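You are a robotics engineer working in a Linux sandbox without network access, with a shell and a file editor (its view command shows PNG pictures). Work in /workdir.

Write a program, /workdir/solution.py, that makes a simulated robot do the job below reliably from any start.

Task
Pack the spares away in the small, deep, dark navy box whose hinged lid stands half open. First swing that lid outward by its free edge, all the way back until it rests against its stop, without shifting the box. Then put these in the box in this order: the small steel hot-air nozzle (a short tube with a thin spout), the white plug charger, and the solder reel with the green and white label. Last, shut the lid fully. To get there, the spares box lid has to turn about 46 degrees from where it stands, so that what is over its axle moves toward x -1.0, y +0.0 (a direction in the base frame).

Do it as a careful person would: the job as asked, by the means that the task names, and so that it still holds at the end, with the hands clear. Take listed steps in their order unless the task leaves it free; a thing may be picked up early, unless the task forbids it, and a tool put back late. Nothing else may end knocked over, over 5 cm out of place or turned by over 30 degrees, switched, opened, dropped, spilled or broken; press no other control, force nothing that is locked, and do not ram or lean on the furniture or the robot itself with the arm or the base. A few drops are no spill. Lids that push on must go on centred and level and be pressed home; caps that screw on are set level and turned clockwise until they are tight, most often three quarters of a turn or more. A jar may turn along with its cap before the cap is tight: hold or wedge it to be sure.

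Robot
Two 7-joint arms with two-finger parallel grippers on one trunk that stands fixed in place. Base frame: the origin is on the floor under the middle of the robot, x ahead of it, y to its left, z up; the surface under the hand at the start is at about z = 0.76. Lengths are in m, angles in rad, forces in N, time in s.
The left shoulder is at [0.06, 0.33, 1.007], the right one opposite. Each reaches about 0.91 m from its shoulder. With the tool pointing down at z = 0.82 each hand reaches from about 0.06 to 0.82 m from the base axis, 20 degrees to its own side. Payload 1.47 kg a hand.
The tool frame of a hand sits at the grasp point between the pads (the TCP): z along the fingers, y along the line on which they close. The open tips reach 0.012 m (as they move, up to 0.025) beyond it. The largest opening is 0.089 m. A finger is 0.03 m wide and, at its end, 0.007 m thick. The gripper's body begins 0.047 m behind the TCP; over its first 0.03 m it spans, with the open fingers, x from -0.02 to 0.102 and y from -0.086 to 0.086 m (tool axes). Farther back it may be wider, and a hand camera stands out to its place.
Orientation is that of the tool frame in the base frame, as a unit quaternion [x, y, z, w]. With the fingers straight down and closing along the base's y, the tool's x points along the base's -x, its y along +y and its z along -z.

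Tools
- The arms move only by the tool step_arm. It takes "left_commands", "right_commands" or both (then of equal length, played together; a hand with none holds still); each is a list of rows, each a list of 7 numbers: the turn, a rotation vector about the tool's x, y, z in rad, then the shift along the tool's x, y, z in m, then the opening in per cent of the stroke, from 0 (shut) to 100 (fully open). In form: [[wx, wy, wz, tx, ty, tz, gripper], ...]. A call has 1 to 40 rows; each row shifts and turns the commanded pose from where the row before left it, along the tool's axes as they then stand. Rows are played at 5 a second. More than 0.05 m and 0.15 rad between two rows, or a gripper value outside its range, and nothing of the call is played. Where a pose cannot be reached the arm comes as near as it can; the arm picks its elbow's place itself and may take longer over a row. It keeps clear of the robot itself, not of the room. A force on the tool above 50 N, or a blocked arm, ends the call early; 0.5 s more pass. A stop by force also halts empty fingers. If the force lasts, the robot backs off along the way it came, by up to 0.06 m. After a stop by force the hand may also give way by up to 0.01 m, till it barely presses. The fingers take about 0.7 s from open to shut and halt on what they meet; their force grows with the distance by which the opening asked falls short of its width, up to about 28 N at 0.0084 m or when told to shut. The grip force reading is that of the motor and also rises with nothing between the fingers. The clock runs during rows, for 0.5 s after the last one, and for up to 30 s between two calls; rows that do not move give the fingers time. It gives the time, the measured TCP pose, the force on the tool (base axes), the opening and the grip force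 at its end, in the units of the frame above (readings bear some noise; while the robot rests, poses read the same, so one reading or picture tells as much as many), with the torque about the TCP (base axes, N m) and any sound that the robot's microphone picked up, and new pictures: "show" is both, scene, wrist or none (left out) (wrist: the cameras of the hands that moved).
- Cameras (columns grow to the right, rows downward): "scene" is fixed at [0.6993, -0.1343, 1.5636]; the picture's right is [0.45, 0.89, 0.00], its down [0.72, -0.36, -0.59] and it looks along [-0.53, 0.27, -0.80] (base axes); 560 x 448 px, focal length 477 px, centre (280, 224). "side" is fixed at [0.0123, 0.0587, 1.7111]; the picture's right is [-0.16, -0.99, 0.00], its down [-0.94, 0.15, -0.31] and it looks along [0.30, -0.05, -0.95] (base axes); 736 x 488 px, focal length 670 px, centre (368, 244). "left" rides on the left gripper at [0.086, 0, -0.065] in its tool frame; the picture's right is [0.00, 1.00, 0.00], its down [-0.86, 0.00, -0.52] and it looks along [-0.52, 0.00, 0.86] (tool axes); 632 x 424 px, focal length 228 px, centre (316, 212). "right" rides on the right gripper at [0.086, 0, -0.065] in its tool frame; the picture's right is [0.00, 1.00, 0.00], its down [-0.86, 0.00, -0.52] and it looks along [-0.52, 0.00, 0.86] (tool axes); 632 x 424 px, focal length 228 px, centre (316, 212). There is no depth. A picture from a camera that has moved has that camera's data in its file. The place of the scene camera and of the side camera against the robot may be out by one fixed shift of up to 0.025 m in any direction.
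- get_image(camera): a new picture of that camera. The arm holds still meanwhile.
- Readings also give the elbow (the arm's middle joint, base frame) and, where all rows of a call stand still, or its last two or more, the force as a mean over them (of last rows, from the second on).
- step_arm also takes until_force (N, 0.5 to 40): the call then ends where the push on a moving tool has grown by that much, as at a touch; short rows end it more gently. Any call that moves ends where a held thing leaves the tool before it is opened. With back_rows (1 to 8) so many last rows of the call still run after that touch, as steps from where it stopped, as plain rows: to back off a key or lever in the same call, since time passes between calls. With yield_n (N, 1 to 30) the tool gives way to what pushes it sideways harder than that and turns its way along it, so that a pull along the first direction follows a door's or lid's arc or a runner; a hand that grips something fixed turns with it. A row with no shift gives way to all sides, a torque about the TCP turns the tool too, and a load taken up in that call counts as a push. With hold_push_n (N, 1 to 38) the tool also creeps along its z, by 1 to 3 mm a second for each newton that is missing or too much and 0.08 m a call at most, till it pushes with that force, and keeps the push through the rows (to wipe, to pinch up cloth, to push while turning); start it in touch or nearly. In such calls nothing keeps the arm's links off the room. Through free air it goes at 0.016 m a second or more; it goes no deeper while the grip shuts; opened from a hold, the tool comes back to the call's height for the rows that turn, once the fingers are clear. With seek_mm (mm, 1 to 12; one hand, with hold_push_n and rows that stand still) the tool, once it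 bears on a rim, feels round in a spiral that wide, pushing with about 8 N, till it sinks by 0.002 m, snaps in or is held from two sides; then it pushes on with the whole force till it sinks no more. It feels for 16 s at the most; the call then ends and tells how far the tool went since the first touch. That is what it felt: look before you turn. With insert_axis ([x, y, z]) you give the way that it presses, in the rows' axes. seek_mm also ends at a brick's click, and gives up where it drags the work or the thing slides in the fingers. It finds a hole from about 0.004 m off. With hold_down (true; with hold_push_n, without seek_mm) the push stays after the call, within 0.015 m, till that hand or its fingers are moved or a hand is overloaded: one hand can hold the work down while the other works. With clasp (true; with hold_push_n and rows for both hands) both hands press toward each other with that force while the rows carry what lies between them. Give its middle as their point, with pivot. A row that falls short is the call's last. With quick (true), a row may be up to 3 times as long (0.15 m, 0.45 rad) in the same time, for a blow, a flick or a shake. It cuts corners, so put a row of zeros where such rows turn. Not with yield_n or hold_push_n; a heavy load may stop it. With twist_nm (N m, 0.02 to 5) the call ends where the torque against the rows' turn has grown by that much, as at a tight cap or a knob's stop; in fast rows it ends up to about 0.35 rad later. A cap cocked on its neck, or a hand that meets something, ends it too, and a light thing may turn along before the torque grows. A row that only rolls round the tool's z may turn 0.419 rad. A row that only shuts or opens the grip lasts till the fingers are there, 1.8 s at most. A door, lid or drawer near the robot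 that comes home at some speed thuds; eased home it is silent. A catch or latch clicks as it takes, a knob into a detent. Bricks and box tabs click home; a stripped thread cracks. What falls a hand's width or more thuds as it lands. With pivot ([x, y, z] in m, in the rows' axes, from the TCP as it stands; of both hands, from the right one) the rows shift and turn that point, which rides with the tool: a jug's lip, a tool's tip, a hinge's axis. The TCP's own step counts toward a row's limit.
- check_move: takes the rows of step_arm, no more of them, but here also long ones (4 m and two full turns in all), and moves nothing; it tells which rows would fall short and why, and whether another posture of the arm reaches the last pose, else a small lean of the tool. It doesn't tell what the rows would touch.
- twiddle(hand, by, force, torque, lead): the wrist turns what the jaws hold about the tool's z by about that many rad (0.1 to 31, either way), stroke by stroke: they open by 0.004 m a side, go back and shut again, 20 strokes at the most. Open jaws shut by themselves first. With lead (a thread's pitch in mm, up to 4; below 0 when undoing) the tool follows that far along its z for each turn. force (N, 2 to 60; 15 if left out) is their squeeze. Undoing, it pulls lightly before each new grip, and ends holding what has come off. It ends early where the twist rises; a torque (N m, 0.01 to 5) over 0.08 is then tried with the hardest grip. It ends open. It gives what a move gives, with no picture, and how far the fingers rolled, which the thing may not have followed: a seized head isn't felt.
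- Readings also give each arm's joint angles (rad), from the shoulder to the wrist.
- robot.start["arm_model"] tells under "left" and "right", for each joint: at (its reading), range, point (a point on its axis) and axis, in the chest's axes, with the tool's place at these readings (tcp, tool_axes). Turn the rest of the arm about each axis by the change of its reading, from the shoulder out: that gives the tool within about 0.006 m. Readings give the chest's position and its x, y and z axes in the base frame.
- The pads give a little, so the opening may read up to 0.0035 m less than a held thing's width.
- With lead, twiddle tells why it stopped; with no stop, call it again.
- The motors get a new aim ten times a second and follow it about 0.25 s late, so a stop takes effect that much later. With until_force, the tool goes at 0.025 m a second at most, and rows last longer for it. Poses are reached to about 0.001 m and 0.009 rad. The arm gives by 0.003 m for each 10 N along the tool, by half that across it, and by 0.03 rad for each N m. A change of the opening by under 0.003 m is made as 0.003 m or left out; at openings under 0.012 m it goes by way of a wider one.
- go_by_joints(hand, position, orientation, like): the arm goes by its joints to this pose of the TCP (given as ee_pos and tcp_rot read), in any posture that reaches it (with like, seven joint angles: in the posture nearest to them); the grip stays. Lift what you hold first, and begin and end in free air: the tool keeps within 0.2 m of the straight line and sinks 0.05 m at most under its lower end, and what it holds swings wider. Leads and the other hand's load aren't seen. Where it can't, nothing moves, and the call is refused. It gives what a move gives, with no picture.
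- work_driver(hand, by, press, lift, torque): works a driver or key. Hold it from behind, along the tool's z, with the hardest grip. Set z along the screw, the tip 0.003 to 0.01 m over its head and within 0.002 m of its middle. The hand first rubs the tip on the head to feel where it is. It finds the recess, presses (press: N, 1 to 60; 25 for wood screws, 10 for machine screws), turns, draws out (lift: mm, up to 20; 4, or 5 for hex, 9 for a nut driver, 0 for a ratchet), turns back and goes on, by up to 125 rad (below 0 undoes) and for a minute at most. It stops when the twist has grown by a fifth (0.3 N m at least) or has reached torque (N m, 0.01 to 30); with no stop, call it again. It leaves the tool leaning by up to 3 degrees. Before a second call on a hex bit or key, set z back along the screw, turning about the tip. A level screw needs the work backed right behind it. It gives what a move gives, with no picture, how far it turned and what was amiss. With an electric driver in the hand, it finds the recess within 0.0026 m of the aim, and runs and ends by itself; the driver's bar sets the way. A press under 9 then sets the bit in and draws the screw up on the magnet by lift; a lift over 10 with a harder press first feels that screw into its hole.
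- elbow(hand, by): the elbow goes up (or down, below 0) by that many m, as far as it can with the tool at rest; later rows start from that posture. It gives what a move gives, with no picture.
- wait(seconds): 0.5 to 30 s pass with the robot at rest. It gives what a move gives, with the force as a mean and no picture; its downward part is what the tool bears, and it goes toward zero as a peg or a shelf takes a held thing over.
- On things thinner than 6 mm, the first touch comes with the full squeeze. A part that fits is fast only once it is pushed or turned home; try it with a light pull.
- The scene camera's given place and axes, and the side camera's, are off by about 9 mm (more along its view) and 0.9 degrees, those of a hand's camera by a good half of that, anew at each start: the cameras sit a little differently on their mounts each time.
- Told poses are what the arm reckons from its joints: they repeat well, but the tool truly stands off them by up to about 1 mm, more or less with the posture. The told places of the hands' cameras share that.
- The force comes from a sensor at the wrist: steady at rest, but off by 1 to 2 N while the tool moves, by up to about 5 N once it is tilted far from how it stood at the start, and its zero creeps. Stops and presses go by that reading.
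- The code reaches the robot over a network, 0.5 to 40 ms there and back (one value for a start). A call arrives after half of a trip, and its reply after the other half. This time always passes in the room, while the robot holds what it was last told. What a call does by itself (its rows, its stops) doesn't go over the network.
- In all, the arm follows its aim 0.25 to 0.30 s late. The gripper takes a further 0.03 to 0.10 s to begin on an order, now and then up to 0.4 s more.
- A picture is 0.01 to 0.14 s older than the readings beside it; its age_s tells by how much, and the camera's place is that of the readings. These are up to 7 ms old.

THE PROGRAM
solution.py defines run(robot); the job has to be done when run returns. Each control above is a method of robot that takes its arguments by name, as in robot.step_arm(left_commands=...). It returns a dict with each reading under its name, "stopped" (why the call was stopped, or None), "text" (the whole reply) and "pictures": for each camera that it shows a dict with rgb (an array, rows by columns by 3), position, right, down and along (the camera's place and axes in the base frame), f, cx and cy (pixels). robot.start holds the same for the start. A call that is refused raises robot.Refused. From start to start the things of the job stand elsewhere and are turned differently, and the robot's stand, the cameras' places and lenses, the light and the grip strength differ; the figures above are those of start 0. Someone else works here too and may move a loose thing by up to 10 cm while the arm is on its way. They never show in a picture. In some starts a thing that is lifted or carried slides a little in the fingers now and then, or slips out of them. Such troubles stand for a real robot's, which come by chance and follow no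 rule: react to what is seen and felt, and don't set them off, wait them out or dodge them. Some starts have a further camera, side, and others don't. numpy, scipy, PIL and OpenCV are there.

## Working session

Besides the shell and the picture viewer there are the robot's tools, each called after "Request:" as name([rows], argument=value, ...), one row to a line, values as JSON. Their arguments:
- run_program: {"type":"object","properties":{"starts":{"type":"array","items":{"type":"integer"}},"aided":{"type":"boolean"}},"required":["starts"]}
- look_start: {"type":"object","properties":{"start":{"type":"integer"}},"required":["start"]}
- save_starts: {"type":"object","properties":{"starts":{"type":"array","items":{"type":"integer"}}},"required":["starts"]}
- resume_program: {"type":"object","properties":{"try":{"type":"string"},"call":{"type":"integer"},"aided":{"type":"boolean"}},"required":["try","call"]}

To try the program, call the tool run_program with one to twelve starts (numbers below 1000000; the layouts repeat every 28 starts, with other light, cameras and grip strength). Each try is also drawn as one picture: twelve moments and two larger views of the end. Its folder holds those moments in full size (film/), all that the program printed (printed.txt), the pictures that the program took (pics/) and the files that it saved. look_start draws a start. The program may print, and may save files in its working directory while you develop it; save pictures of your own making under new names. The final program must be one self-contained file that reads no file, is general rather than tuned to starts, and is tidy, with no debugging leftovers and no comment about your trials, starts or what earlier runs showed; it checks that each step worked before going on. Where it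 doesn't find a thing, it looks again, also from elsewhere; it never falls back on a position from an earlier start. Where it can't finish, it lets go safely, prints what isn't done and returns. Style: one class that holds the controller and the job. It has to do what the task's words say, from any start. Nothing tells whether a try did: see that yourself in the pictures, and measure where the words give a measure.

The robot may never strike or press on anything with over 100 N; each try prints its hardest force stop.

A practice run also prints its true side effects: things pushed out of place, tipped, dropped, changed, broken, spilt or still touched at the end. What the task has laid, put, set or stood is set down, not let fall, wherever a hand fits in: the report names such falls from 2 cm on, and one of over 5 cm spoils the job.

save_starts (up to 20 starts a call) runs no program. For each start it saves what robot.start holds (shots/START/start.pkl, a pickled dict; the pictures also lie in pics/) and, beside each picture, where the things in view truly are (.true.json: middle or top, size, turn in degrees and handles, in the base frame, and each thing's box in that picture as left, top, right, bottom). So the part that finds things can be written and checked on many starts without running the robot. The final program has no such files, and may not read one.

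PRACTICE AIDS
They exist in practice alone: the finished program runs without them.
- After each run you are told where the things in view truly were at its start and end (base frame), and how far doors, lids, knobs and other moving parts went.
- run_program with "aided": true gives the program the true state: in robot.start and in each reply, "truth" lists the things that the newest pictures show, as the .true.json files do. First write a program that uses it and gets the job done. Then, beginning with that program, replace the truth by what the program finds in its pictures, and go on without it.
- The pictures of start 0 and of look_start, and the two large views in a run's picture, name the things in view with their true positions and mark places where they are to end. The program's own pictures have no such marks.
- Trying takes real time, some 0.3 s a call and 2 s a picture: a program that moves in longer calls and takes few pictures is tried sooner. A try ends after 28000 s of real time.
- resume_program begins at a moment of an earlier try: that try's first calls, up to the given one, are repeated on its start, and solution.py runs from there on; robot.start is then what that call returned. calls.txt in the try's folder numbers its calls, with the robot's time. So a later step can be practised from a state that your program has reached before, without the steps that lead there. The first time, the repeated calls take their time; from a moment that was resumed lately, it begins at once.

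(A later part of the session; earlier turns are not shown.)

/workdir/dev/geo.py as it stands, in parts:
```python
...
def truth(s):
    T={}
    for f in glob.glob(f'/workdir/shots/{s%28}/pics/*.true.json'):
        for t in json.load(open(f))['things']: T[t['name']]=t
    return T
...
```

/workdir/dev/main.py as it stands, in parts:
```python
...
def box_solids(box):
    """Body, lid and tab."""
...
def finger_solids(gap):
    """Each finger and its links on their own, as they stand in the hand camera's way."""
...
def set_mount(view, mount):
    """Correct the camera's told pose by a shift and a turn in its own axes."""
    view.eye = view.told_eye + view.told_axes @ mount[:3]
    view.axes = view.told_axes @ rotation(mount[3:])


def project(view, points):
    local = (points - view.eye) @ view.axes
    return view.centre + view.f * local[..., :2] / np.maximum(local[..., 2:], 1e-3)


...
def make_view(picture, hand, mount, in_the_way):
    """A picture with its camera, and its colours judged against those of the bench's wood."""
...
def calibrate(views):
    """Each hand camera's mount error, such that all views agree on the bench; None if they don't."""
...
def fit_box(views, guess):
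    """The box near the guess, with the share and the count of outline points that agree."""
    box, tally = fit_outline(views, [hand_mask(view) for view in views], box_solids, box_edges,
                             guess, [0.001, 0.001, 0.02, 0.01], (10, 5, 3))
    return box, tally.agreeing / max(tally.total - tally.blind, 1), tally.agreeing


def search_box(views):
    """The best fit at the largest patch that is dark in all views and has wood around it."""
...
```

View /workdir/runs/009_start2/film.png

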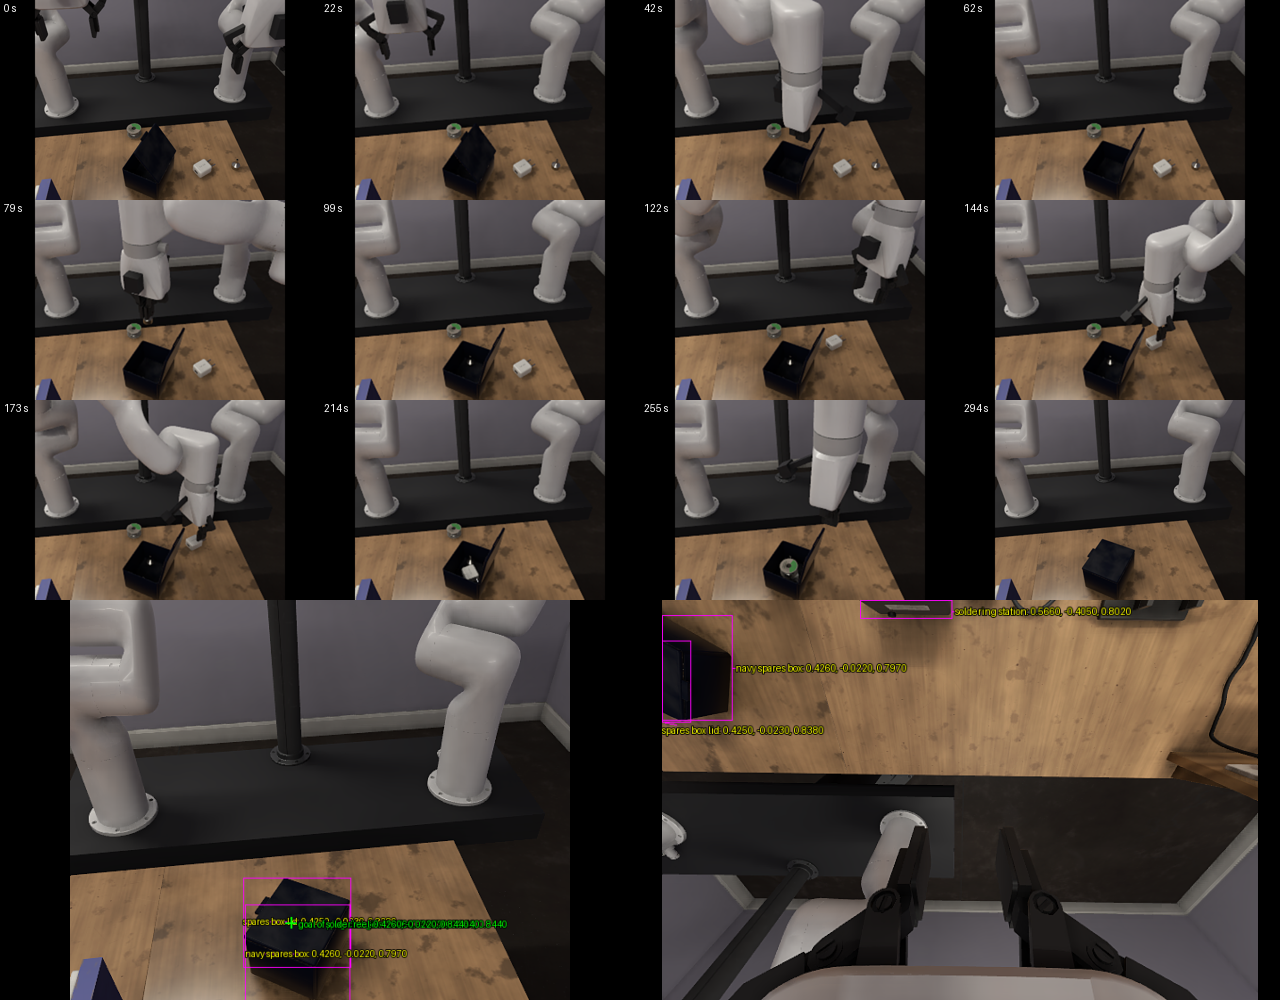

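```bash
cd /workdir; cut -c1-230 runs/009_start2/trace.txt | sed -e 's/ q\[[^]]*\]//' | awk '{ if ($2=="PIC") print $1,$2,$3; else print }' | cut -c1-170
```

```text
1 t5.6 survey/use/park/move right n25 [0.3402, -0.4805, 1.1196] gap 0.0887 F[-0.4, 0.0, -0.2] el1.28 
2 t6.9 survey/move left n4 [0.3097, 0.1402, 1.0994] gap 0.0887 F[0.1, 0.3, -0.1] el1.26 
3 PIC survey/look
4 t10.2 survey/move left n13 [0.4509, -0.081, 1.0809] gap 0.0887 F[0.1, 0.1, -0.3] el1.28 
5 PIC survey/look
6 t13.8 survey/move left n15 [0.5497, 0.0808, 1.08] gap 0.0887 F[-0.1, -0.6, 0.0] el1.29 
7 PIC survey/look
8 t16.8 survey/use/park/move left n12 [0.3396, 0.4796, 1.1195] gap 0.0887 F[0.3, -0.5, 0.2] el1.18 
9 t22.3 survey/move right n25 [0.312, -0.1389, 1.0992] gap 0.0887 F[0.2, -0.3, 0.5] el1.27 
10 PIC survey/look
11 t25.4 survey/move right n13 [0.4513, 0.0788, 1.0784] gap 0.0887 F[0.1, -0.3, -0.6] el1.28 
12 PIC survey/look
13 t29.0 survey/move right n15 [0.5502, -0.0803, 1.0796] gap 0.0887 F[0.0, 0.0, -0.1] el1.29 
14 PIC survey/look
15 t34.3 open_lid/stroke/move right n11 [0.4031, -0.0584, 1.03] gap 0.0000 F[0.1, 0.2, 0.3] el1.30 
16 PIC open_lid/stroke/look
17 t36.3 open_lid/stroke/move right n7 [0.4039, -0.0583, 0.9342] gap 0.0000 F[0.0, -0.4, 0.1] el1.30 
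18 t41.6 open_lid/stroke right n24 [0.4461, 0.0105, 0.9538] gap 0.0000 F[0.1, 0.1, -0.2] el1.29 
19 t43.0 open_lid/observe/use/rise/move right n4 [0.4458, 0.0094, 1.0306] gap 0.0000 F[0.0, -0.1, -0.4] el1.29 
20 t43.7 open_lid/observe/move right n1 [0.424, -0.0226, 1.029] gap 0.0000 F[-0.2, 0.3, 0.1] el1.30 
21 PIC open_lid/observe/look
22 t47.4 open_lid/observe/move right n16 [0.4264, -0.0246, 1.0316] gap 0.0000 F[-0.1, -0.2, -0.2] el1.30 
23 PIC open_lid/observe/look
24 t54.6 open_lid/observe/move right n33 [0.4267, -0.0241, 1.0318] gap 0.0000 F[0.0, -0.3, 0.0] el1.30 
25 PIC open_lid/observe/look
26 t61.8 pack/pick/use/park/move right n26 [0.3401, -0.4802, 1.1206] gap 0.0000 F[0.1, 0.0, 0.2] el1.28 
27 t67.3 pack/pick/move left n25 [0.4284, 0.2198, 1.0304] gap 0.0300 F[-0.2, -0.1, 0.3] el1.09 
28 PIC pack/pick/look
29 t69.3 pack/pick/move left n6 [0.4294, 0.2201, 0.8515] gap 0.0300 F[0.2, -0.3, 0.2] el0.99 
30 PIC pack/pick/look
31 t70.5 pack/pick/move left n3 [0.4264, 0.2237, 0.8476] gap 0.0300 F[0.2, 0.4, 0.1] el0.99 
32 t72.8 pack/pick/move left n9 [0.4267, 0.2242, 0.8068] gap 0.0300 F[-0.1, -0.5, 0.3] el0.98 
33 t73.9 pack/pick/set_jaws left n1 [0.4266, 0.2241, 0.8068] gap 0.0060 F[-0.4, -0.3, 0.2] el0.98 
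34 t76.1 pack/put_in_box/carry/rise/move left n7 [0.4261, 0.2234, 0.9802] gap 0.0060 F[-0.3, -0.6, -0.1] el1.06 
35 t78.7 pack/put_in_box/carry/move left n10 [0.3898, -0.0205, 0.9799] gap 0.0060 F[0.0, -0.5, -0.1] el1.10 
36 PIC pack/put_in_box/look
37 t85.2 pack/put_in_box/set_down/move left n30 [0.3868, -0.0185, 0.8324] gap 0.0060 F[-0.3, -0.3, 0.2] el1.03 
38 t87.8 pack/put_in_box/set_down left n9 [0.3878, -0.0192, 0.8101] gap 0.0060 F[-0.2, -0.3, 0.4] el1.02 stopped in row 9 (left hand): the force on the tool changed by as
39 t88.7 pack/put_in_box/set_down/set_jaws left n1 [0.3878, -0.0192, 0.8101] gap 0.0120 F[-0.2, -0.1, 0.1] el1.02 
40 t90.8 pack/put_in_box/set_down/move left n8 [0.3886, -0.0196, 0.8813] gap 0.0120 F[-0.3, 0.0, 0.0] el1.05 
41 t92.6 pack/put_in_box/set_down/rise/move left n6 [0.3879, -0.0183, 1.0307] gap 0.0120 F[0.0, -0.4, 0.1] el1.12 
42 t99.0 pack/find/observe/use/park/move left n29 [0.339, 0.4797, 1.1187] gap 0.0120 F[-0.1, -0.5, 0.4] el1.16 
43 t102.7 pack/find/observe/move right n12 [0.4255, -0.024, 1.0309] gap 0.0000 F[0.0, -0.2, 0.2] el1.30 
44 PIC pack/find/observe/look
45 t107.2 pack/find/observe/move right n16 [0.4251, -0.0214, 1.0285] gap 0.0000 F[-0.2, 0.1, 0.2] el1.30 
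46 PIC pack/find/observe/look
47 t114.4 pack/find/observe/move right n33 [0.4252, -0.0214, 1.028] gap 0.0000 F[-0.3, -0.2, 0.0] el1.30 
48 PIC pack/find/observe/look
49 t117.4 pack/pick/move right n7 [0.4024, 0.1685, 1.0295] gap 0.0600 F[0.0, 0.0, -0.3] el1.22 
50 PIC pack/pick/look
51 t119.4 pack/pick/move right n7 [0.4166, 0.1388, 0.8397] gap 0.0600 F[0.3, -0.1, 0.6] el1.22 
52 PIC pack/pick/look
53 t121.6 back_off/rise/move right n8 [0.4029, 0.1681, 1.0298] gap 0.0600 F[0.2, -0.1, -0.1] el1.22 
54 t125.7 pack/find/observe/use/park/move right n17 [0.338, -0.4799, 1.1192] gap 0.0600 F[-0.1, 0.2, 0.1] el1.28 
55 t128.2 pack/find/observe/move left n10 [0.4259, 0.123, 1.0299] gap 0.0120 F[0.3, 0.4, 0.3] el1.27 
56 PIC pack/find/observe/look
57 t132.0 pack/find/observe/move left n16 [0.423, 0.1223, 1.0298] gap 0.0120 F[-0.1, -0.1, 0.2] el1.19 
58 PIC pack/find/observe/look
59 t135.7 pack/find/observe/move left n16 [0.4229, 0.1218, 1.0297] gap 0.0120 F[-0.2, -0.2, 0.0] el1.11 
60 PIC pack/find/observe/look
61 t141.9 pack/pick/move left n23 [0.329, 0.116, 1.0297] gap 0.0595 F[-0.4, -0.2, 0.7] el1.23 
62 PIC pack/pick/look
63 t143.9 pack/pick/move left n7 [0.3282, 0.1168, 0.84] gap 0.0595 F[-0.2, -0.4, 0.3] el1.24 
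64 PIC pack/pick/look
65 t146.2 pack/pick/check_box/observe/use/park/rise/move left n8 [0.3287, 0.1172, 1.0308] gap 0.0595 F[-0.2, -0.3, 0.4] el1.23 
66 t148.8 pack/pick/check_box/observe/use/park/move left n10 [0.3401, 0.4802, 1.1212] gap 0.0595 F[0.0, -0.3, 0.7] el1.17 
67 t152.5 pack/pick/check_box/observe/move right n12 [0.4261, -0.0233, 1.0305] gap 0.0600 F[0.0, -0.1, 0.3] el1.30 
68 PIC pack/pick/check_box/observe/look
69 t156.3 pack/pick/check_box/observe/move right n16 [0.4246, -0.0213, 1.0305] gap 0.0600 F[-0.3, 0.0, -0.1] el1.30 
70 PIC pack/pick/check_box/observe/look
71 t164.2 pack/pick/check_box/observe/move right n33 [0.4245, -0.0203, 1.0305] gap 0.0600 F[0.0, -0.2, 0.2] el1.30 
72 PIC pack/pick/check_box/observe/look
73 t171.3 pack/pick/move right n27 [0.3289, 0.1161, 1.0292] gap 0.0600 F[0.2, -0.3, 0.2] el1.29 
74 PIC pack/pick/look
75 t173.2 pack/pick/move right n7 [0.3281, 0.1173, 0.8405] gap 0.0600 F[-0.1, -0.1, 0.2] el1.26 
76 PIC pack/pick/look
77 t174.1 pack/pick/move right n1 [0.3281, 0.1185, 0.8353] gap 0.0600 F[0.1, -0.3, 0.0] el1.26 
78 t176.4 pack/pick/move right n9 [0.3276, 0.1191, 0.7959] gap 0.0600 F[-0.1, -0.2, 0.5] el1.25 
79 t177.5 pack/pick/set_jaws right n1 [0.3286, 0.1188, 0.7959] gap 0.0360 F[-0.2, 0.1, 0.3] el1.25 
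80 t180.0 pack/put_in_box/carry/rise/move right n7 [0.327, 0.1194, 0.9597] gap 0.0360 F[-0.6, 0.2, -0.9] el1.28 
81 t187.7 pack/put_in_box/carry/move right n36 [0.4253, -0.0242, 0.9598] gap 0.0360 F[-0.2, -0.2, -0.1] el1.30 
82 PIC pack/put_in_box/look
83 t193.9 pack/put_in_box/set_down/move right n28 [0.425, -0.024, 0.8222] gap 0.0360 F[-0.4, -0.1, -0.4] el1.28 
84 t196.3 pack/put_in_box/set_down right n9 [0.4249, -0.0231, 0.7999] gap 0.0360 F[-0.4, -0.1, 0.8] el1.27 stopped in row 9 (right hand): the force on the tool changed by
85 t197.2 pack/put_in_box/set_down/set_jaws right n1 [0.4248, -0.0231, 0.7999] gap 0.0400 F[-0.3, -0.2, 0.4] el1.27 
86 t199.1 pack/put_in_box/set_down/move right n7 [0.4248, -0.0254, 0.8694] gap 0.0400 F[-0.2, -0.2, 0.2] el1.29 
87 t201.1 pack/put_in_box/set_down/rise/move right n7 [0.4252, -0.0259, 1.0293] gap 0.0400 F[0.1, 0.2, 0.2] el1.30 
88 t201.8 pack/find/observe/move right n1 [0.4256, -0.023, 1.0299] gap 0.0400 F[-0.3, 0.1, 0.0] el1.30 
89 PIC pack/find/observe/look
90 t205.6 pack/find/observe/move right n16 [0.4259, -0.0233, 1.0303] gap 0.0400 F[-0.2, 0.3, -0.1] el1.30 
91 PIC pack/find/observe/look
92 t209.3 pack/find/observe/move right n16 [0.4254, -0.0233, 1.0303] gap 0.0400 F[-0.3, 0.0, 0.1] el1.30 
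93 PIC pack/find/observe/look
94 t213.7 pack/pick/use/park/move right n12 [0.342, -0.4804, 1.1214] gap 0.0400 F[0.1, 0.0, -0.1] el1.28 
95 t218.8 pack/pick/move left n19 [0.2508, -0.0629, 1.0301] gap 0.0685 F[-0.3, -0.1, 0.4] el1.30 
96 PIC pack/pick/look
97 t220.8 pack/pick/move left n7 [0.2528, -0.0623, 0.8336] gap 0.0685 F[-0.1, -0.2, 0.9] el1.29 
98 PIC pack/pick/look
99 t222.3 pack/pick/move left n1 [0.2526, -0.064, 0.8282] gap 0.0685 F[-0.4, -0.4, 0.2] el1.28 
100 t224.5 pack/pick/move left n8 [0.2535, -0.0627, 0.7875] gap 0.0685 F[-0.1, 0.0, 0.5] el1.27 
101 t226.2 pack/pick/set_jaws left n1 [0.2528, -0.063, 0.788] gap 0.0465 F[-0.2, 0.0, 0.7] el1.27 
102 t227.8 pack/put_in_box/carry/rise/move left n5 [0.253, -0.0633, 0.9003] gap 0.0465 F[-0.5, -0.5, -0.2] el1.30 
103 t230.3 pack/put_in_box/carry/move left n9 [0.4241, -0.0247, 0.899] gap 0.0465 F[-0.3, 0.2, 0.1] el1.27 
104 PIC pack/put_in_box/look
105 t233.5 pack/put_in_box/set_down/move left n13 [0.4236, -0.0249, 0.8386] gap 0.0465 F[-0.2, -0.1, -0.2] el1.25 
106 t236.0 pack/put_in_box/set_down left n9 [0.4247, -0.0259, 0.8163] gap 0.0465 F[0.0, -0.4, 0.7] el1.25 stopped in row 9 (left hand): the force on the tool changed by a
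107 t237.0 pack/put_in_box/set_down/set_jaws left n1 [0.4247, -0.0259, 0.8162] gap 0.0512 F[-0.4, -0.1, 0.5] el1.25 
108 t239.1 pack/put_in_box/set_down/move left n8 [0.4232, -0.0255, 0.8866] gap 0.0512 F[-0.3, 0.0, 0.7] el1.27 
109 t240.8 pack/put_in_box/set_down/rise/move left n6 [0.4239, -0.0256, 1.0296] gap 0.0512 F[-0.5, -0.3, 0.2] el1.29 
110 t241.6 pack/find/observe/move left n1 [0.4256, -0.0236, 1.0299] gap 0.0512 F[-0.2, -0.5, 0.3] el1.29 
111 PIC pack/find/observe/look
112 t245.3 pack/find/observe/move left n16 [0.4255, -0.023, 1.0303] gap 0.0512 F[-0.1, -0.1, 0.3] el1.27 
113 PIC pack/find/observe/look
114 t249.1 pack/find/observe/move left n16 [0.4256, -0.0231, 1.0303] gap 0.0512 F[-0.1, 0.1, 0.7] el1.21 
115 PIC pack/find/observe/look
116 t255.2 shut_lid/stroke/move left n27 [0.4795, 0.063, 1.0302] gap 0.0000 F[-0.3, 0.0, 0.1] el1.29 
117 PIC shut_lid/stroke/look
118 t257.0 shut_lid/stroke/move left n6 [0.4791, 0.0646, 0.9528] gap 0.0000 F[0.0, 0.1, 0.3] el1.29 
119 t263.5 shut_lid/stroke left n30 [0.4126, -0.0433, 0.8842] gap 0.0000 F[-0.3, -0.3, 0.4] el1.27 
120 t265.4 shut_lid/observe/use/rise/move left n6 [0.4127, -0.043, 1.0302] gap 0.0000 F[-0.3, -0.3, 0.3] el1.29 
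121 t266.1 shut_lid/observe/move left n1 [0.426, -0.0232, 1.0293] gap 0.0000 F[-0.3, -0.7, 0.3] el1.29 
122 PIC shut_lid/observe/look
123 t269.9 shut_lid/observe/move left n16 [0.4258, -0.0227, 1.0293] gap 0.0000 F[-0.5, 0.0, 0.2] el1.27 
124 PIC shut_lid/observe/look
125 t273.6 shut_lid/observe/move left n16 [0.4263, -0.0216, 1.0294] gap 0.0000 F[-0.2, -0.2, 0.1] el1.20 
126 PIC shut_lid/observe/look
127 t281.0 shut_lid/stroke/move left n31 [0.4116, -0.0468, 1.0301] gap 0.0000 F[0.1, 0.0, 0.3] el1.29 
128 PIC shut_lid/stroke/look
129 t283.6 shut_lid/stroke/move left n10 [0.4117, -0.0458, 0.884] gap 0.0000 F[-0.3, -0.4, 0.8] el1.26 
130 t286.1 shut_lid/feel_down left n15 [0.4125, -0.0464, 0.8659] gap 0.0000 F[-0.1, 0.2, 1.2] el1.26 stopped in row 10 (left hand): the force on the tool changed by as mu
131 t287.0 shut_lid/move left n2 [0.4114, -0.0457, 0.8744] gap 0.0000 F[0.0, -0.2, 0.0] el1.26 
132 t288.6 shut_lid/feel_down left n5 [0.4118, -0.0461, 0.8659] gap 0.0000 F[-0.4, 0.1, 1.1] el1.26 stopped in row 5 (left hand): the force on the tool changed by as much
133 t290.5 shut_lid/rise/move left n7 [0.412, -0.0454, 1.0297] gap 0.0000 F[-0.4, -0.2, 0.0] el1.29 
134 t294.4 park/move left n17 [0.3383, 0.4802, 1.1193] gap 0.0000 F[0.0, -0.9, 0.2] el1.22 
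```

Request:
run_program(starts=[0,1,3,4,6,9,13,18], aided=true)

```text
start 0: the program ran to its end; ended at 439 s after 170 calls; force stops 0; side effects: none; picture: runs/010_start0/film.png
truly, at the start (base frame, m): spares box lid middle [0.316, 0.06, 0.877], turned to 53.8 degrees (shut 0.0, open 100.0); spare hot-air nozzle middle [0.286, 0.167, 0.777], turned -42.0 degrees; navy spares box middle [0.339, 0.061, 0.797], turned 93.0 degrees; plug charger middle [0.214, 0.018, 0.772], turned 109.0 degrees; solder reel middle [0.404, -0.162, 0.772], turned 137.0 degrees; soldering station plug middle [0.54, -0.242, 0.91], turned 0.0 degrees; opened phone housing middle [0.54, 0.18, 0.753], turned 170.0 degrees; orange keypad flex middle [0.536, 0.159, 0.753], turned 162.0 degrees; soldering station cord middle [0.521, -0.279, 0.795]
truly, at the end (base frame, m): spares box lid middle [0.276, 0.058, 0.884], turned to 100.0 degrees (shut 0.0, open 100.0); spare hot-air nozzle middle [0.357, 0.024, 0.781], turned -83.0 degrees; navy spares box middle [0.338, 0.061, 0.797], turned 93.0 degrees; plug charger middle [0.214, 0.018, 0.772], turned 109.0 degrees; solder reel middle [0.404, -0.162, 0.772], turned 137.0 degrees; soldering station middle [0.516, -0.405, 0.802], turned 90.0 degrees; soldering station plug middle [0.54, -0.242, 0.91], turned 0.0 degrees; brass wool tip cleaner middle [0.5, -0.505, 0.778], turned 90.0 degrees; soldering station cord middle [0.521, -0.279, 0.795]; plywood offcut middle [0.591, -0.548, 0.763], turned 100.0 degrees; soldering iron cord middle [0.567, -0.629, 0.769]
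truly, parts that move: spares box lid turns from 0 (shut) to 100 (open) degrees: 53.8 at the start, 53.8 to 100 on the way, 100 at the end; tool case lid turns from 0 (shut) to 105 (open) degrees: -0 at the start, -0 to -0 on the way, -0 at the end; iron power switch turns from -12 (shut) to 12 (open) degrees: -12 at the start, -12 to -12 on the way, -12 at the end; side cutters arm turns from 0 (shut) to 26 (open) degrees: -0 at the start, -0 to -0 on the way, -0 at the end; iron temperature knob turns from 0 (shut) to 270 (open) degrees: 0 at the start, 0 to 0 on the way, 0 at the end; syringe plunger slides from 0 (shut) to 45 (open) mm: 0 at the start, 0 to 0 on the way, 0 at the end
Done: find the box
Done: open the lid
The nozzle left the hand over the box and is nowhere else: it is in the box
Done: pack the nozzle
Setback (pack the charger): the right hand did not get there: None
Setback (pack the charger): the box has been moved
Setback (pack the charger): the right hand did not get there: None
Setback (pack the charger): the box has been moved
Setback (pack the charger): the right hand did not get there: None
Setback (pack the charger): the box has been moved
Setback (pack the charger): the right hand did not get there: None
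Setback (pack the charger): the box has been moved
NOT DONE: pack the charger, pack the reel, shut the lid

start 1: the program ran to its end; ended at 58 s after 26 calls; force stops 0; side effects: none; picture: runs/010_start1/film.png
truly, at the start (base frame, m): spares box lid middle [0.371, 0.04, 0.877], turned to 53.8 degrees (shut 0.0, open 100.0); spare hot-air nozzle middle [0.431, 0.119, 0.777], turned 12.0 degrees; navy spares box middle [0.376, 0.018, 0.797], turned 12.0 degrees; plug charger middle [0.358, 0.126, 0.772], turned -141.0 degrees; solder reel middle [0.342, -0.085, 0.772], turned -112.0 degrees; soldering station plug middle [0.64, -0.242, 0.91], turned 0.0 degrees; orange keypad flex middle [0.636, 0.158, 0.753], turned 162.0 degrees; opened phone housing middle [0.64, 0.18, 0.753], turned 170.0 degrees; soldering station cord middle [0.621, -0.279, 0.795]
truly, at the end (base frame, m): spares box lid middle [0.363, 0.08, 0.884], turned to 100.0 degrees (shut 0.0, open 100.0); spare hot-air nozzle middle [0.431, 0.119, 0.777], turned 12.0 degrees; navy spares box middle [0.376, 0.02, 0.797], turned 12.0 degrees; plug charger middle [0.358, 0.126, 0.772], turned -141.0 degrees; solder reel middle [0.342, -0.085, 0.772], turned -112.0 degrees; soldering station middle [0.616, -0.405, 0.802], turned 90.0 degrees
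truly, parts that move: spares box lid turns from 0 (shut) to 100 (open) degrees: 53.8 at the start, 53.8 to 100 on the way, 100 at the end; tool case lid turns from 0 (shut) to 105 (open) degrees: -0 at the start, -0 to -0 on the way, -0 at the end; iron power switch turns from -12 (shut) to 12 (open) degrees: -12 at the start, -12 to -12 on the way, -12 at the end
Done: find the box
Setback (open the lid): the lid has fallen shut
Setback (open the lid): the lid has fallen shut
Setback (open the lid): the lid has fallen shut
Setback (open the lid): the lid has fallen shut
Setback (open the lid): the lid has fallen shut
Setback (open the lid): the lid has fallen shut
Setback (open the lid): the lid has fallen shut
Setback (open the lid): the lid has fallen shut
NOT DONE: open the lid, pack the nozzle, pack the charger, pack the reel, shut the lid

start 3: the program ran to its end; ended at 67 s after 27 calls; force stops 0; side effects: none; picture: runs/010_start3/film.png
truly, at the start (base frame, m): spares box lid middle [0.481, -0.033, 0.877], turned to 53.8 degrees (shut 0.0, open 100.0); spare hot-air nozzle middle [0.58, -0.002, 0.777], turned -79.0 degrees; navy spares box middle [0.459, -0.039, 0.797], turned -74.0 degrees; plug charger middle [0.42, 0.067, 0.772], turned -180.0 degrees; solder reel middle [0.348, -0.168, 0.772], turned -166.0 degrees; soldering station plug middle [0.64, -0.292, 0.91], turned 0.0 degrees; soldering station cord middle [0.621, -0.329, 0.795]
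truly, at the end (base frame, m): spares box lid middle [0.519, -0.022, 0.884], turned to 100.0 degrees (shut 0.0, open 100.0); spare hot-air nozzle middle [0.58, -0.002, 0.777], turned -79.0 degrees; navy spares box middle [0.459, -0.039, 0.797], turned -74.0 degrees; plug charger middle [0.42, 0.067, 0.772], turned -180.0 degrees; solder reel middle [0.348, -0.168, 0.772], turned -166.0 degrees; soldering station middle [0.616, -0.455, 0.802], turned 90.0 degrees
truly, parts that move: spares box lid turns from 0 (shut) to 100 (open) degrees: 53.8 at the start, 53.8 to 100 on the way, 100 at the end; tool case lid turns from 0 (shut) to 105 (open) degrees: -0 at the start, -0 to -0 on the way, -0 at the end; iron power switch turns from -12 (shut) to 12 (open) degrees: -12 at the start, -12 to -12 on the way, -12 at the end
Done: find the box
Setback (open the lid): the lid has fallen shut
Setback (open the lid): the lid has fallen shut
Setback (open the lid): the lid has fallen shut
Setback (open the lid): the lid has fallen shut
Setback (open the lid): the lid has fallen shut
Setback (open the lid): the lid has fallen shut
Setback (open the lid): the lid has fallen shut
Setback (open the lid): the lid has fallen shut
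NOT DONE: open the lid, pack the nozzle, pack the charger, pack the reel, shut the lid

start 4: the program ran to its end; ended at 391 s after 198 calls; force stops 0; side effects: none; picture: runs/010_start4/film.png
truly, at the start (base frame, m): spares box lid middle [0.503, 0.142, 0.877], turned to 53.8 degrees (shut 0.0, open 100.0); spare hot-air nozzle middle [0.351, 0.245, 0.777], turned 138.0 degrees; navy spares box middle [0.525, 0.135, 0.797], turned 72.0 degrees; plug charger middle [0.424, 0.192, 0.772], turned 80.0 degrees; solder reel middle [0.384, -0.08, 0.772], turned 92.0 degrees; soldering station cord middle [0.621, -0.279, 0.795]; orange keypad flex middle [0.636, 0.158, 0.753], turned 162.0 degrees
truly, at the end (base frame, m): spares box lid middle [0.523, 0.135, 0.838], turned to -0.0 degrees (shut 0.0, open 100.0); spare hot-air nozzle middle [0.528, 0.094, 0.781], turned -154.0 degrees; navy spares box middle [0.523, 0.136, 0.797], turned 72.0 degrees; plug charger middle [0.513, 0.146, 0.776], turned 121.0 degrees; solder reel middle [0.519, 0.137, 0.8], turned 90.0 degrees
truly, parts that move: spares box lid turns from 0 (shut) to 100 (open) degrees: 53.8 at the start, -0 to 100 on the way, -0 at the end; tool case lid turns from 0 (shut) to 105 (open) degrees: -0 at the start, -0 to -0 on the way, -0 at the end; iron power switch turns from -12 (shut) to 12 (open) degrees: -12 at the start, -12 to -12 on the way, -12 at the end
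Done: find the box
Done: open the lid
The nozzle left the hand over the box and is nowhere else: it is in the box
Done: pack the nozzle
Setback (pack the charger): the box was not where it had been seen
Setback (pack the charger): the left hand did not get there: None
Setback (pack the charger): the box was not where it had been seen
Setback (pack the charger): the box was not where it had been seen
Done: pack the charger
Done: pack the reel
Done: shut the lid

start 6: the program ran to its end; ended at 61 s after 26 calls; force stops 0; side effects: none; picture: runs/010_start6/film.png
truly, at the start (base frame, m): spares box lid middle [0.384, -0.086, 0.877], turned to 53.8 degrees (shut 0.0, open 100.0); spare hot-air nozzle middle [0.28, 0.175, 0.777], turned 45.0 degrees; navy spares box middle [0.406, -0.083, 0.797], turned 98.0 degrees; plug charger middle [0.502, 0.167, 0.772], turned 157.0 degrees; solder reel middle [0.293, -0.015, 0.772], turned 142.0 degrees; soldering station plug middle [0.59, -0.242, 0.91], turned 0.0 degrees; soldering station cord middle [0.571, -0.279, 0.795]; orange keypad flex middle [0.586, 0.159, 0.753], turned 162.0 degrees; opened phone housing middle [0.59, 0.18, 0.753], turned 170.0 degrees; soldering station middle [0.566, -0.405, 0.802], turned 90.0 degrees
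truly, at the end (base frame, m): spares box lid middle [0.344, -0.092, 0.884], turned to 99.9 degrees (shut 0.0, open 100.0); spare hot-air nozzle middle [0.28, 0.175, 0.777], turned 45.0 degrees; navy spares box middle [0.406, -0.083, 0.797], turned 98.0 degrees; plug charger middle [0.502, 0.167, 0.772], turned 157.0 degrees; solder reel middle [0.293, -0.015, 0.772], turned 142.0 degrees; soldering station middle [0.566, -0.405, 0.802], turned 90.0 degrees; soldering station plug middle [0.59, -0.242, 0.91], turned 0.0 degrees; soldering station cord middle [0.571, -0.279, 0.795]
truly, parts that move: spares box lid turns from 0 (shut) to 100 (open) degrees: 53.8 at the start, 53.8 to 99.9 on the way, 99.9 at the end; tool case lid turns from 0 (shut) to 105 (open) degrees: -0 at the start, -0 to -0 on the way, -0 at the end; iron power switch turns from -12 (shut) to 12 (open) degrees: -12 at the start, -12 to -12 on the way, -12 at the end; side cutters arm turns from 0 (shut) to 26 (open) degrees: -0 at the start, -0 to -0 on the way, -0 at the end
Done: find the box
Setback (open the lid): the lid has fallen shut
Setback (open the lid): the lid has fallen shut
Setback (open the lid): the lid has fallen shut
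Setback (open the lid): the lid has fallen shut
Setback (open the lid): the lid has fallen shut
Setback (open the lid): the lid has fallen shut
Setback (open the lid): the lid has fallen shut
Setback (open the lid): the lid has fallen shut
NOT DONE: open the lid, pack the nozzle, pack the charger, pack the reel, shut the lid

start 9: the program ran to its end; ended at 74 s after 34 calls; force stops 0; side effects: none; picture: runs/010_start9/film.png
truly, at the start (base frame, m): spares box lid middle [0.4, -0.04, 0.877], turned to 53.8 degrees (shut 0.0, open 100.0); spare hot-air nozzle middle [0.251, -0.073, 0.777], turned -165.0 degrees; navy spares box middle [0.398, -0.018, 0.797], turned -174.0 degrees; plug charger middle [0.287, 0.208, 0.772], turned 140.0 degrees; solder reel middle [0.459, -0.115, 0.772], turned 9.0 degrees; soldering station plug middle [0.54, -0.242, 0.91], turned 0.0 degrees; soldering station cord middle [0.521, -0.279, 0.795]; soldering station middle [0.516, -0.405, 0.802], turned 90.0 degrees; iron power switch middle [0.576, -0.369, 0.812], turned to -12.0 degrees (shut -12.0, open 12.0); orange keypad flex middle [0.536, 0.159, 0.753], turned 162.0 degrees; opened phone housing middle [0.54, 0.18, 0.753], turned 170.0 degrees
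truly, at the end (base frame, m): spares box lid middle [0.405, -0.081, 0.884], turned to 100.0 degrees (shut 0.0, open 100.0); spare hot-air nozzle middle [0.251, -0.073, 0.777], turned -165.0 degrees; navy spares box middle [0.398, -0.019, 0.797], turned -174.0 degrees; plug charger middle [0.287, 0.208, 0.772], turned 140.0 degrees; solder reel middle [0.459, -0.115, 0.772], turned 9.0 degrees; soldering station middle [0.516, -0.405, 0.802], turned 90.0 degrees; soldering station plug middle [0.54, -0.242, 0.91], turned 0.0 degrees; brass wool tip cleaner middle [0.5, -0.505, 0.778], turned 90.0 degrees; iron power switch middle [0.576, -0.369, 0.812], turned to -12.0 degrees (shut -12.0, open 12.0); iron temperature knob middle [0.578, -0.429, 0.792], turned to 0.0 degrees (shut 0.0, open 270.0); soldering station cord middle [0.521, -0.279, 0.795]; plywood offcut middle [0.591, -0.548, 0.763], turned 100.0 degrees; soldering iron cord middle [0.567, -0.629, 0.769]
truly, parts that move: spares box lid turns from 0 (shut) to 100 (open) degrees: 53.8 at the start, 53.8 to 100 on the way, 100 at the end; iron power switch turns from -12 (shut) to 12 (open) degrees: -12 at the start, -12 to -12 on the way, -12 at the end; iron temperature knob turns from 0 (shut) to 270 (open) degrees: 0 at the start, 0 to 0 on the way, 0 at the end; tool case lid turns from 0 (shut) to 105 (open) degrees: -0 at the start, -0 to -0 on the way, -0 at the end; side cutters arm turns from 0 (shut) to 26 (open) degrees: -0 at the start, -0 to -0 on the way, -0 at the end
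Done: find the box
Setback (open the lid): the box was not where it had been seen
Setback (open the lid): the lid has fallen shut
Setback (open the lid): the lid has fallen shut
Setback (open the lid): the lid has fallen shut
Setback (open the lid): the lid has fallen shut
Setback (open the lid): the lid has fallen shut
Setback (open the lid): the lid has fallen shut
Setback (open the lid): the lid has fallen shut
NOT DONE: open the lid, pack the nozzle, pack the charger, pack the reel, shut the lid

start 13: the program ran to its end; ended at 36 s after 15 calls; force stops 0; side effects: none; picture: runs/010_start13/film.png
truly, at the start (base frame, m): spares box lid middle [0.617, 0.042, 0.877], turned to 53.8 degrees (shut 0.0, open 100.0); spare hot-air nozzle middle [0.494, 0.21, 0.777], turned -105.0 degrees; navy spares box middle [0.634, 0.027, 0.797], turned 49.0 degrees; plug charger middle [0.701, 0.228, 0.772], turned 39.0 degrees; solder reel middle [0.701, -0.204, 0.772], turned 103.0 degrees
truly, at the end (base frame, m): spares box lid middle [0.617, 0.042, 0.877], turned to 53.8 degrees (shut 0.0, open 100.0); spare hot-air nozzle middle [0.494, 0.21, 0.777], turned -105.0 degrees; navy spares box middle [0.634, 0.027, 0.797], turned 49.0 degrees; plug charger middle [0.701, 0.228, 0.772], turned 39.0 degrees; solder reel middle [0.701, -0.204, 0.772], turned 103.0 degrees
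truly, parts that move: spares box lid turns from 0 (shut) to 100 (open) degrees: 53.8 at the start, 53.8 to 53.8 on the way, 53.8 at the end
Done: find the box
Setback (open the lid): no hand has room to reach the lid
Setback (open the lid): no hand has room to reach the lid
Setback (open the lid): no hand has room to reach the lid
Setback (open the lid): no hand has room to reach the lid
Setback (open the lid): no hand has room to reach the lid
Setback (open the lid): no hand has room to reach the lid
Setback (open the lid): no hand has room to reach the lid
Setback (open the lid): no hand has room to reach the lid
NOT DONE: open the lid, pack the nozzle, pack the charger, pack the reel, shut the lid

start 18: the program ran to its end; ended at 238 s after 114 calls; force stops 0; side effects: none; picture: runs/010_start18/film.png
truly, at the start (base frame, m): spares box lid middle [0.395, -0.015, 0.877], turned to 53.8 degrees (shut 0.0, open 100.0); spare hot-air nozzle middle [0.498, 0.006, 0.777], turned -155.0 degrees; navy spares box middle [0.38, 0.002, 0.797], turned -137.0 degrees; plug charger middle [0.268, 0.214, 0.772], turned -167.0 degrees; solder reel middle [0.484, -0.197, 0.772], turned -62.0 degrees; soldering station plug middle [0.59, -0.242, 0.91], turned 0.0 degrees; orange keypad flex middle [0.586, 0.159, 0.753], turned 162.0 degrees; opened phone housing middle [0.59, 0.18, 0.753], turned 170.0 degrees; soldering station cord middle [0.571, -0.279, 0.795]
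truly, at the end (base frame, m): spares box lid middle [0.422, -0.044, 0.884], turned to 100.0 degrees (shut 0.0, open 100.0); spare hot-air nozzle middle [0.498, 0.006, 0.777], turned -155.0 degrees; navy spares box middle [0.38, 0.002, 0.797], turned -137.0 degrees; plug charger middle [0.268, 0.214, 0.772], turned -167.0 degrees; solder reel middle [0.484, -0.197, 0.772], turned -62.0 degrees; soldering station middle [0.566, -0.405, 0.802], turned 90.0 degrees; soldering station plug middle [0.59, -0.242, 0.91], turned 0.0 degrees; soldering station cord middle [0.571, -0.279, 0.795]
truly, parts that move: spares box lid turns from 0 (shut) to 100 (open) degrees: 53.8 at the start, 53.8 to 100 on the way, 100 at the end; tool case lid turns from 0 (shut) to 105 (open) degrees: -0 at the start, -0 to -0 on the way, -0 at the end; side cutters arm turns from 0 (shut) to 26 (open) degrees: -0 at the start, -0 to -0 on the way, -0 at the end; iron power switch turns from -12 (shut) to 12 (open) degrees: -12 at the start, -12 to -12 on the way, -12 at the end
Done: find the box
Done: open the lid
Setback (pack the nozzle): the box was not where it had been seen
Setback (pack the nozzle): the box was not where it had been seen
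Setback (pack the nozzle): the box was not where it had been seen
Setback (pack the nozzle): the box was not where it had been seen
Setback (pack the nozzle): the box was not where it had been seen
Setback (pack the nozzle): the box was not where it had been seen
Setback (pack the nozzle): the box was not where it had been seen
Setback (pack the nozzle): the box was not where it had been seen
NOT DONE: pack the nozzle, pack the charger, pack the reel, shut the lid
```

```bash
cd /workdir; ls runs/009_start2; du -sh runs; df -h . | tail -1
```

```text
calls.pkl
calls.txt
film
film.png
pics
printed.txt
solution.py
trace.txt
677M	runs
/dev/vda        252G  2.3G   79G   3% /
```

```bash
cd /workdir; for s in 1 3; do tail -12 runs/010_start$s/trace.txt | sed -e 's/ q\[[^]]*\]//' | cut -c1-150; done; ls runs/010_start1/pics | head -30; ls dev
```

```text
15 t35.4 open_lid/stroke/move right n9 [0.3839, -0.0221, 1.0295] gap 0.0000 F[-0.3, -0.2, 0.0] el1.30 
16 PIC open_lid/stroke/look [(' box lid', [0.371, 0.04, 0.877], 53.8, None), ('r nozzle', [0.431, 0.119, 0.777], 12.0, 0), ('ares box', [0.376, 0.018,
17 t37.4 open_lid/stroke/move right n7 [0.3852, -0.0221, 0.9335] gap 0.0000 F[-0.1, 0.0, 0.4] el1.30 
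18 t42.7 open_lid/stroke right n24 [0.3694, 0.0581, 0.9533] gap 0.0000 F[0.4, 0.0, 0.1] el1.29 
19 t44.0 open_lid/observe/use/rise/move right n4 [0.3691, 0.0571, 1.0309] gap 0.0000 F[0.0, 0.1, 0.0] el1.30 
20 t44.9 open_lid/observe/move right n1 [0.3769, 0.0181, 1.0293] gap 0.0000 F[0.1, 0.1, 0.1] el1.30 
21 PIC open_lid/observe/look [(' box lid', [0.363, 0.08, 0.884], 100.0, None), ('r nozzle', [0.431, 0.119, 0.777], 12.0, 0), ('ares box', [0.376, 0.02
22 t48.6 open_lid/observe/move right n16 [0.3767, 0.0185, 1.0293] gap 0.0000 F[0.0, 0.1, 0.3] el1.30 
23 PIC open_lid/observe/look [(' box lid', [0.363, 0.08, 0.884], 100.0, None), ('r nozzle', [0.431, 0.119, 0.777], 12.0, 0), ('ares box', [0.376, 0.02
24 t52.4 open_lid/observe/move right n16 [0.3768, 0.0185, 1.0295] gap 0.0000 F[0.0, 0.0, 0.2] el1.30 
25 PIC open_lid/observe/look [(' box lid', [0.363, 0.08, 0.884], 100.0, None), ('r nozzle', [0.431, 0.119, 0.777], 12.0, 0), ('ares box', [0.376, 0.02
26 t57.8 park/move right n21 [0.3406, -0.4797, 1.12] gap 0.0000 F[0.3, 0.1, 0.4] el1.27 
16 t45.5 open_lid/stroke/move left n23 [0.4196, -0.0499, 1.0287] gap 0.0000 F[0.2, -0.2, -0.2] el1.29 
17 PIC open_lid/stroke/look [(' box lid', [0.481, -0.033, 0.877], 53.8, None), ('r nozzle', [0.58, -0.002, 0.777], -79.0, 0), ('ares box', [0.459, -0.
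18 t47.5 open_lid/stroke/move left n7 [0.4192, -0.0501, 0.934] gap 0.0000 F[0.1, -0.2, 0.0] el1.28 
19 t53.0 open_lid/stroke left n24 [0.4948, -0.0284, 0.9535] gap 0.0000 F[0.3, 0.2, 0.0] el1.26 
20 t54.4 open_lid/observe/use/rise/move left n4 [0.4947, -0.0276, 1.0297] gap 0.0000 F[0.2, -0.1, 0.2] el1.26 
21 t55.2 open_lid/observe/move left n1 [0.4585, -0.0397, 1.0302] gap 0.0000 F[0.3, -0.1, 0.4] el1.28 
22 PIC open_lid/observe/look [(' box lid', [0.519, -0.022, 0.884], 100.0, None), ('r nozzle', [0.58, -0.002, 0.777], -79.0, 0), ('ares box', [0.459, -
23 t59.0 open_lid/observe/move left n16 [0.4579, -0.038, 1.0298] gap 0.0000 F[0.3, -0.2, 0.2] el1.27 
24 PIC open_lid/observe/look [(' box lid', [0.519, -0.022, 0.884], 100.0, None), ('r nozzle', [0.58, -0.002, 0.777], -79.0, 0), ('ares box', [0.459, -
25 t62.8 open_lid/observe/move left n16 [0.4574, -0.0387, 1.0298] gap 0.0000 F[0.3, 0.3, 0.0] el1.23 
26 PIC open_lid/observe/look [(' box lid', [0.519, -0.022, 0.884], 100.0, None), ('r nozzle', [0.58, -0.002, 0.777], -79.0, 0), ('ares box', [0.459, -
27 t66.8 park/move left n14 [0.341, 0.4801, 1.1199] gap 0.0000 F[0.3, -0.2, 0.2] el1.28 
000_left.json
000_left.png
000_right.json
000_right.png
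000_scene.json
000_scene.png
000_side.json
000_side.png
004_left.json
004_left.png
006_left.json
006_left.png
009_left.json
009_left.png
013_right.json
013_right.png
015_right.json
015_right.png
018_right.json
018_right.png
021_right.json
021_right.png
027_right.json
027_right.png
030_right.json
030_right.png
032_right.json
032_right.png
__pycache__
base.py
build.sh
cal005.pkl
geo.py
hook.py
kin.py
main.py
mont.py
summ.py
t_box.py
t_cal.py
t_cal2.py
t_cal3.py
t_dims.py
t_false.py
t_items0.py
t_items1.py
t_items2.py
t_items3.py
t_look.py
t_noz.py
t_place.py
t_plan.py
t_plan2.py
t_reel.py
t_vis.py
vis.py
```

```bash
cd /workdir; cat dev/mont.py; cat > dev/data.py <<'X'
"""load views (with truth) from a run's calls.pkl"""
import sys,pickle,os,numpy as np,cv2
sys.path.insert(0,'/workdir/dev')
import main as M
NM={'spare hot-air nozzle':'nozzle','plug charger':'charger','solder reel':'reel','navy spares box':'box','spares box lid':'lid'}
def load(run):
    run=run if '/' in run else '/workdir/runs/'+run
    start,calls=pickle.load(open(run+'/calls.pkl','rb'))
    tags={int(l.split()[0]):l.split()[2] for l in open(run+'/trace.txt') if l[0].isdigit() and len(l.split())>2}
    state=start; out=[]; known={}
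    for i,(n,kw,o) in enumerate(calls,1):
        if n!='get_image': state=o; continue
        h=kw['camera']
        pos=np.array(state[h+'_ee_pos']); ax=M.Rotation.from_quat(state[h+'_tcp_rot']).as_matrix()
        sol=[pos+s@ax.T for s in M.finger_solids(state[h+'_finger_gap'])]
        v=M.make_view(o['pictures'][h],h,np.zeros(6),sol); v.rgb=o['pictures'][h]['rgb']; v.n=i; v.tag=tags[i]; v.tcp=pos; v.tool=ax; v.gap=state[h+'_finger_gap']
        for t in o.get('truth',[]):
            if t['name'] in NM: known[NM[t['name']]]=t
        v.truth=dict(known); out.append(v)
    cp=run+'/mounts.pkl'
    if os.path.exists(cp): m=pickle.load(open(cp,'rb'))
    else:
        m=M.calibrate(out[:6]); pickle.dump(m,open(cp,'wb'))
    for v in out: M.set_mount(v,m[v.hand])
    return out
def true_box(v):
    b,l=v.truth['box'],v.truth['lid']
    return np.array([b['centre'][0],b['centre'][1],np.radians(b['yaw']-90),np.radians(l['now'])])
def draw(v,solids=(),col=(0,255,0),img=None,k=1):
    img=cv2.resize(v.rgb,None,fx=k,fy=k,interpolation=cv2.INTER_CUBIC) if img is None else img
    for s in solids:
        p=(M.project(v,s)+0.5)*k-0.5; cv2.polylines(img,[cv2.convexHull(np.round(p*8).astype(np.int32))],True,col,1,cv2.LINE_AA,3)
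    return img
def sheet(imgs,cols,path):
    h,w=imgs[0].shape[:2]; imgs=[cv2.resize(i,(w,h)) for i in imgs]
    while len(imgs)%cols: imgs.append(np.zeros_like(imgs[0]))
    cv2.imwrite(path,np.vstack([np.hstack(imgs[i:i+cols]) for i in range(0,len(imgs),cols)])[...,::-1])
X
cat > /tmp/a.py <<'X'
import sys; sys.path.insert(0,'/workdir/dev')
from data import *
ims=[]
for r in ('010_start1','010_start3'):
    V=load(r); vs=V[-3:]; tb=true_box(vs[0]); g=tb.copy(); g[3]=np.radians(53.8)
    f=M.fit_box(vs,g); print(np.round(tb,3),np.round(f[0],3),f[1:]); f2=M.fit_box(vs,tb); print(np.round(f2[0],3),f2[1:]); f3=M.search_box(vs); print(np.round(f3[0],3),f3[1:])
    for v in vs: ims.append(draw(v,M.box_solids(f3[0]),(255,0,0),draw(v,M.box_solids(tb)))[30:330,140:500])
sheet(ims,3,'/tmp/o.png')
X
python /tmp/a.py
```

```text
import pickle,sys,numpy as np,cv2
cam=sys.argv[1]; ss=eval(sys.argv[2]); cols=int(sys.argv[3]); sc=float(sys.argv[4])
ims=[]
for s in ss:
    d=pickle.load(open(f'/workdir/shots/{s}/start.pkl','rb'))
    im=d['pictures'][cam]['rgb'][...,::-1].copy() if cam in d['pictures'] else np.zeros_like(ims[0])
    im=cv2.resize(im,None,fx=sc,fy=sc,interpolation=cv2.INTER_AREA) if cam in d['pictures'] else im
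    cv2.putText(im,str(s),(5,20),0,0.7,(0,255,255),2); ims.append(im)
while len(ims)%cols: ims.append(np.zeros_like(ims[0]))
cv2.imwrite('/tmp/m.png',np.vstack([np.hstack(ims[i:i+cols]) for i in range(0,len(ims),cols)]))
[ 0.376  0.02  -1.361  1.745] [ 0.375  0.02  -1.362 -0.778] (np.float64(0.8188976377952756), np.int64(208))
[ 0.375  0.02  -1.367  1.735] (np.float64(0.8241206030150754), np.int64(328))
[0.375 0.02  4.916 1.735] (np.float64(0.8287153652392947), np.int64(329))
[ 0.459 -0.039 -2.862  1.745] [ 0.458 -0.039 -2.868 -0.474] (np.float64(0.813953488372093), np.int64(210))
[ 0.459 -0.039 -2.866  1.743] (np.float64(0.7982456140350878), np.int64(364))
[ 0.459 -0.039  3.417  1.743] (np.float64(0.7982456140350878), np.int64(364))
```

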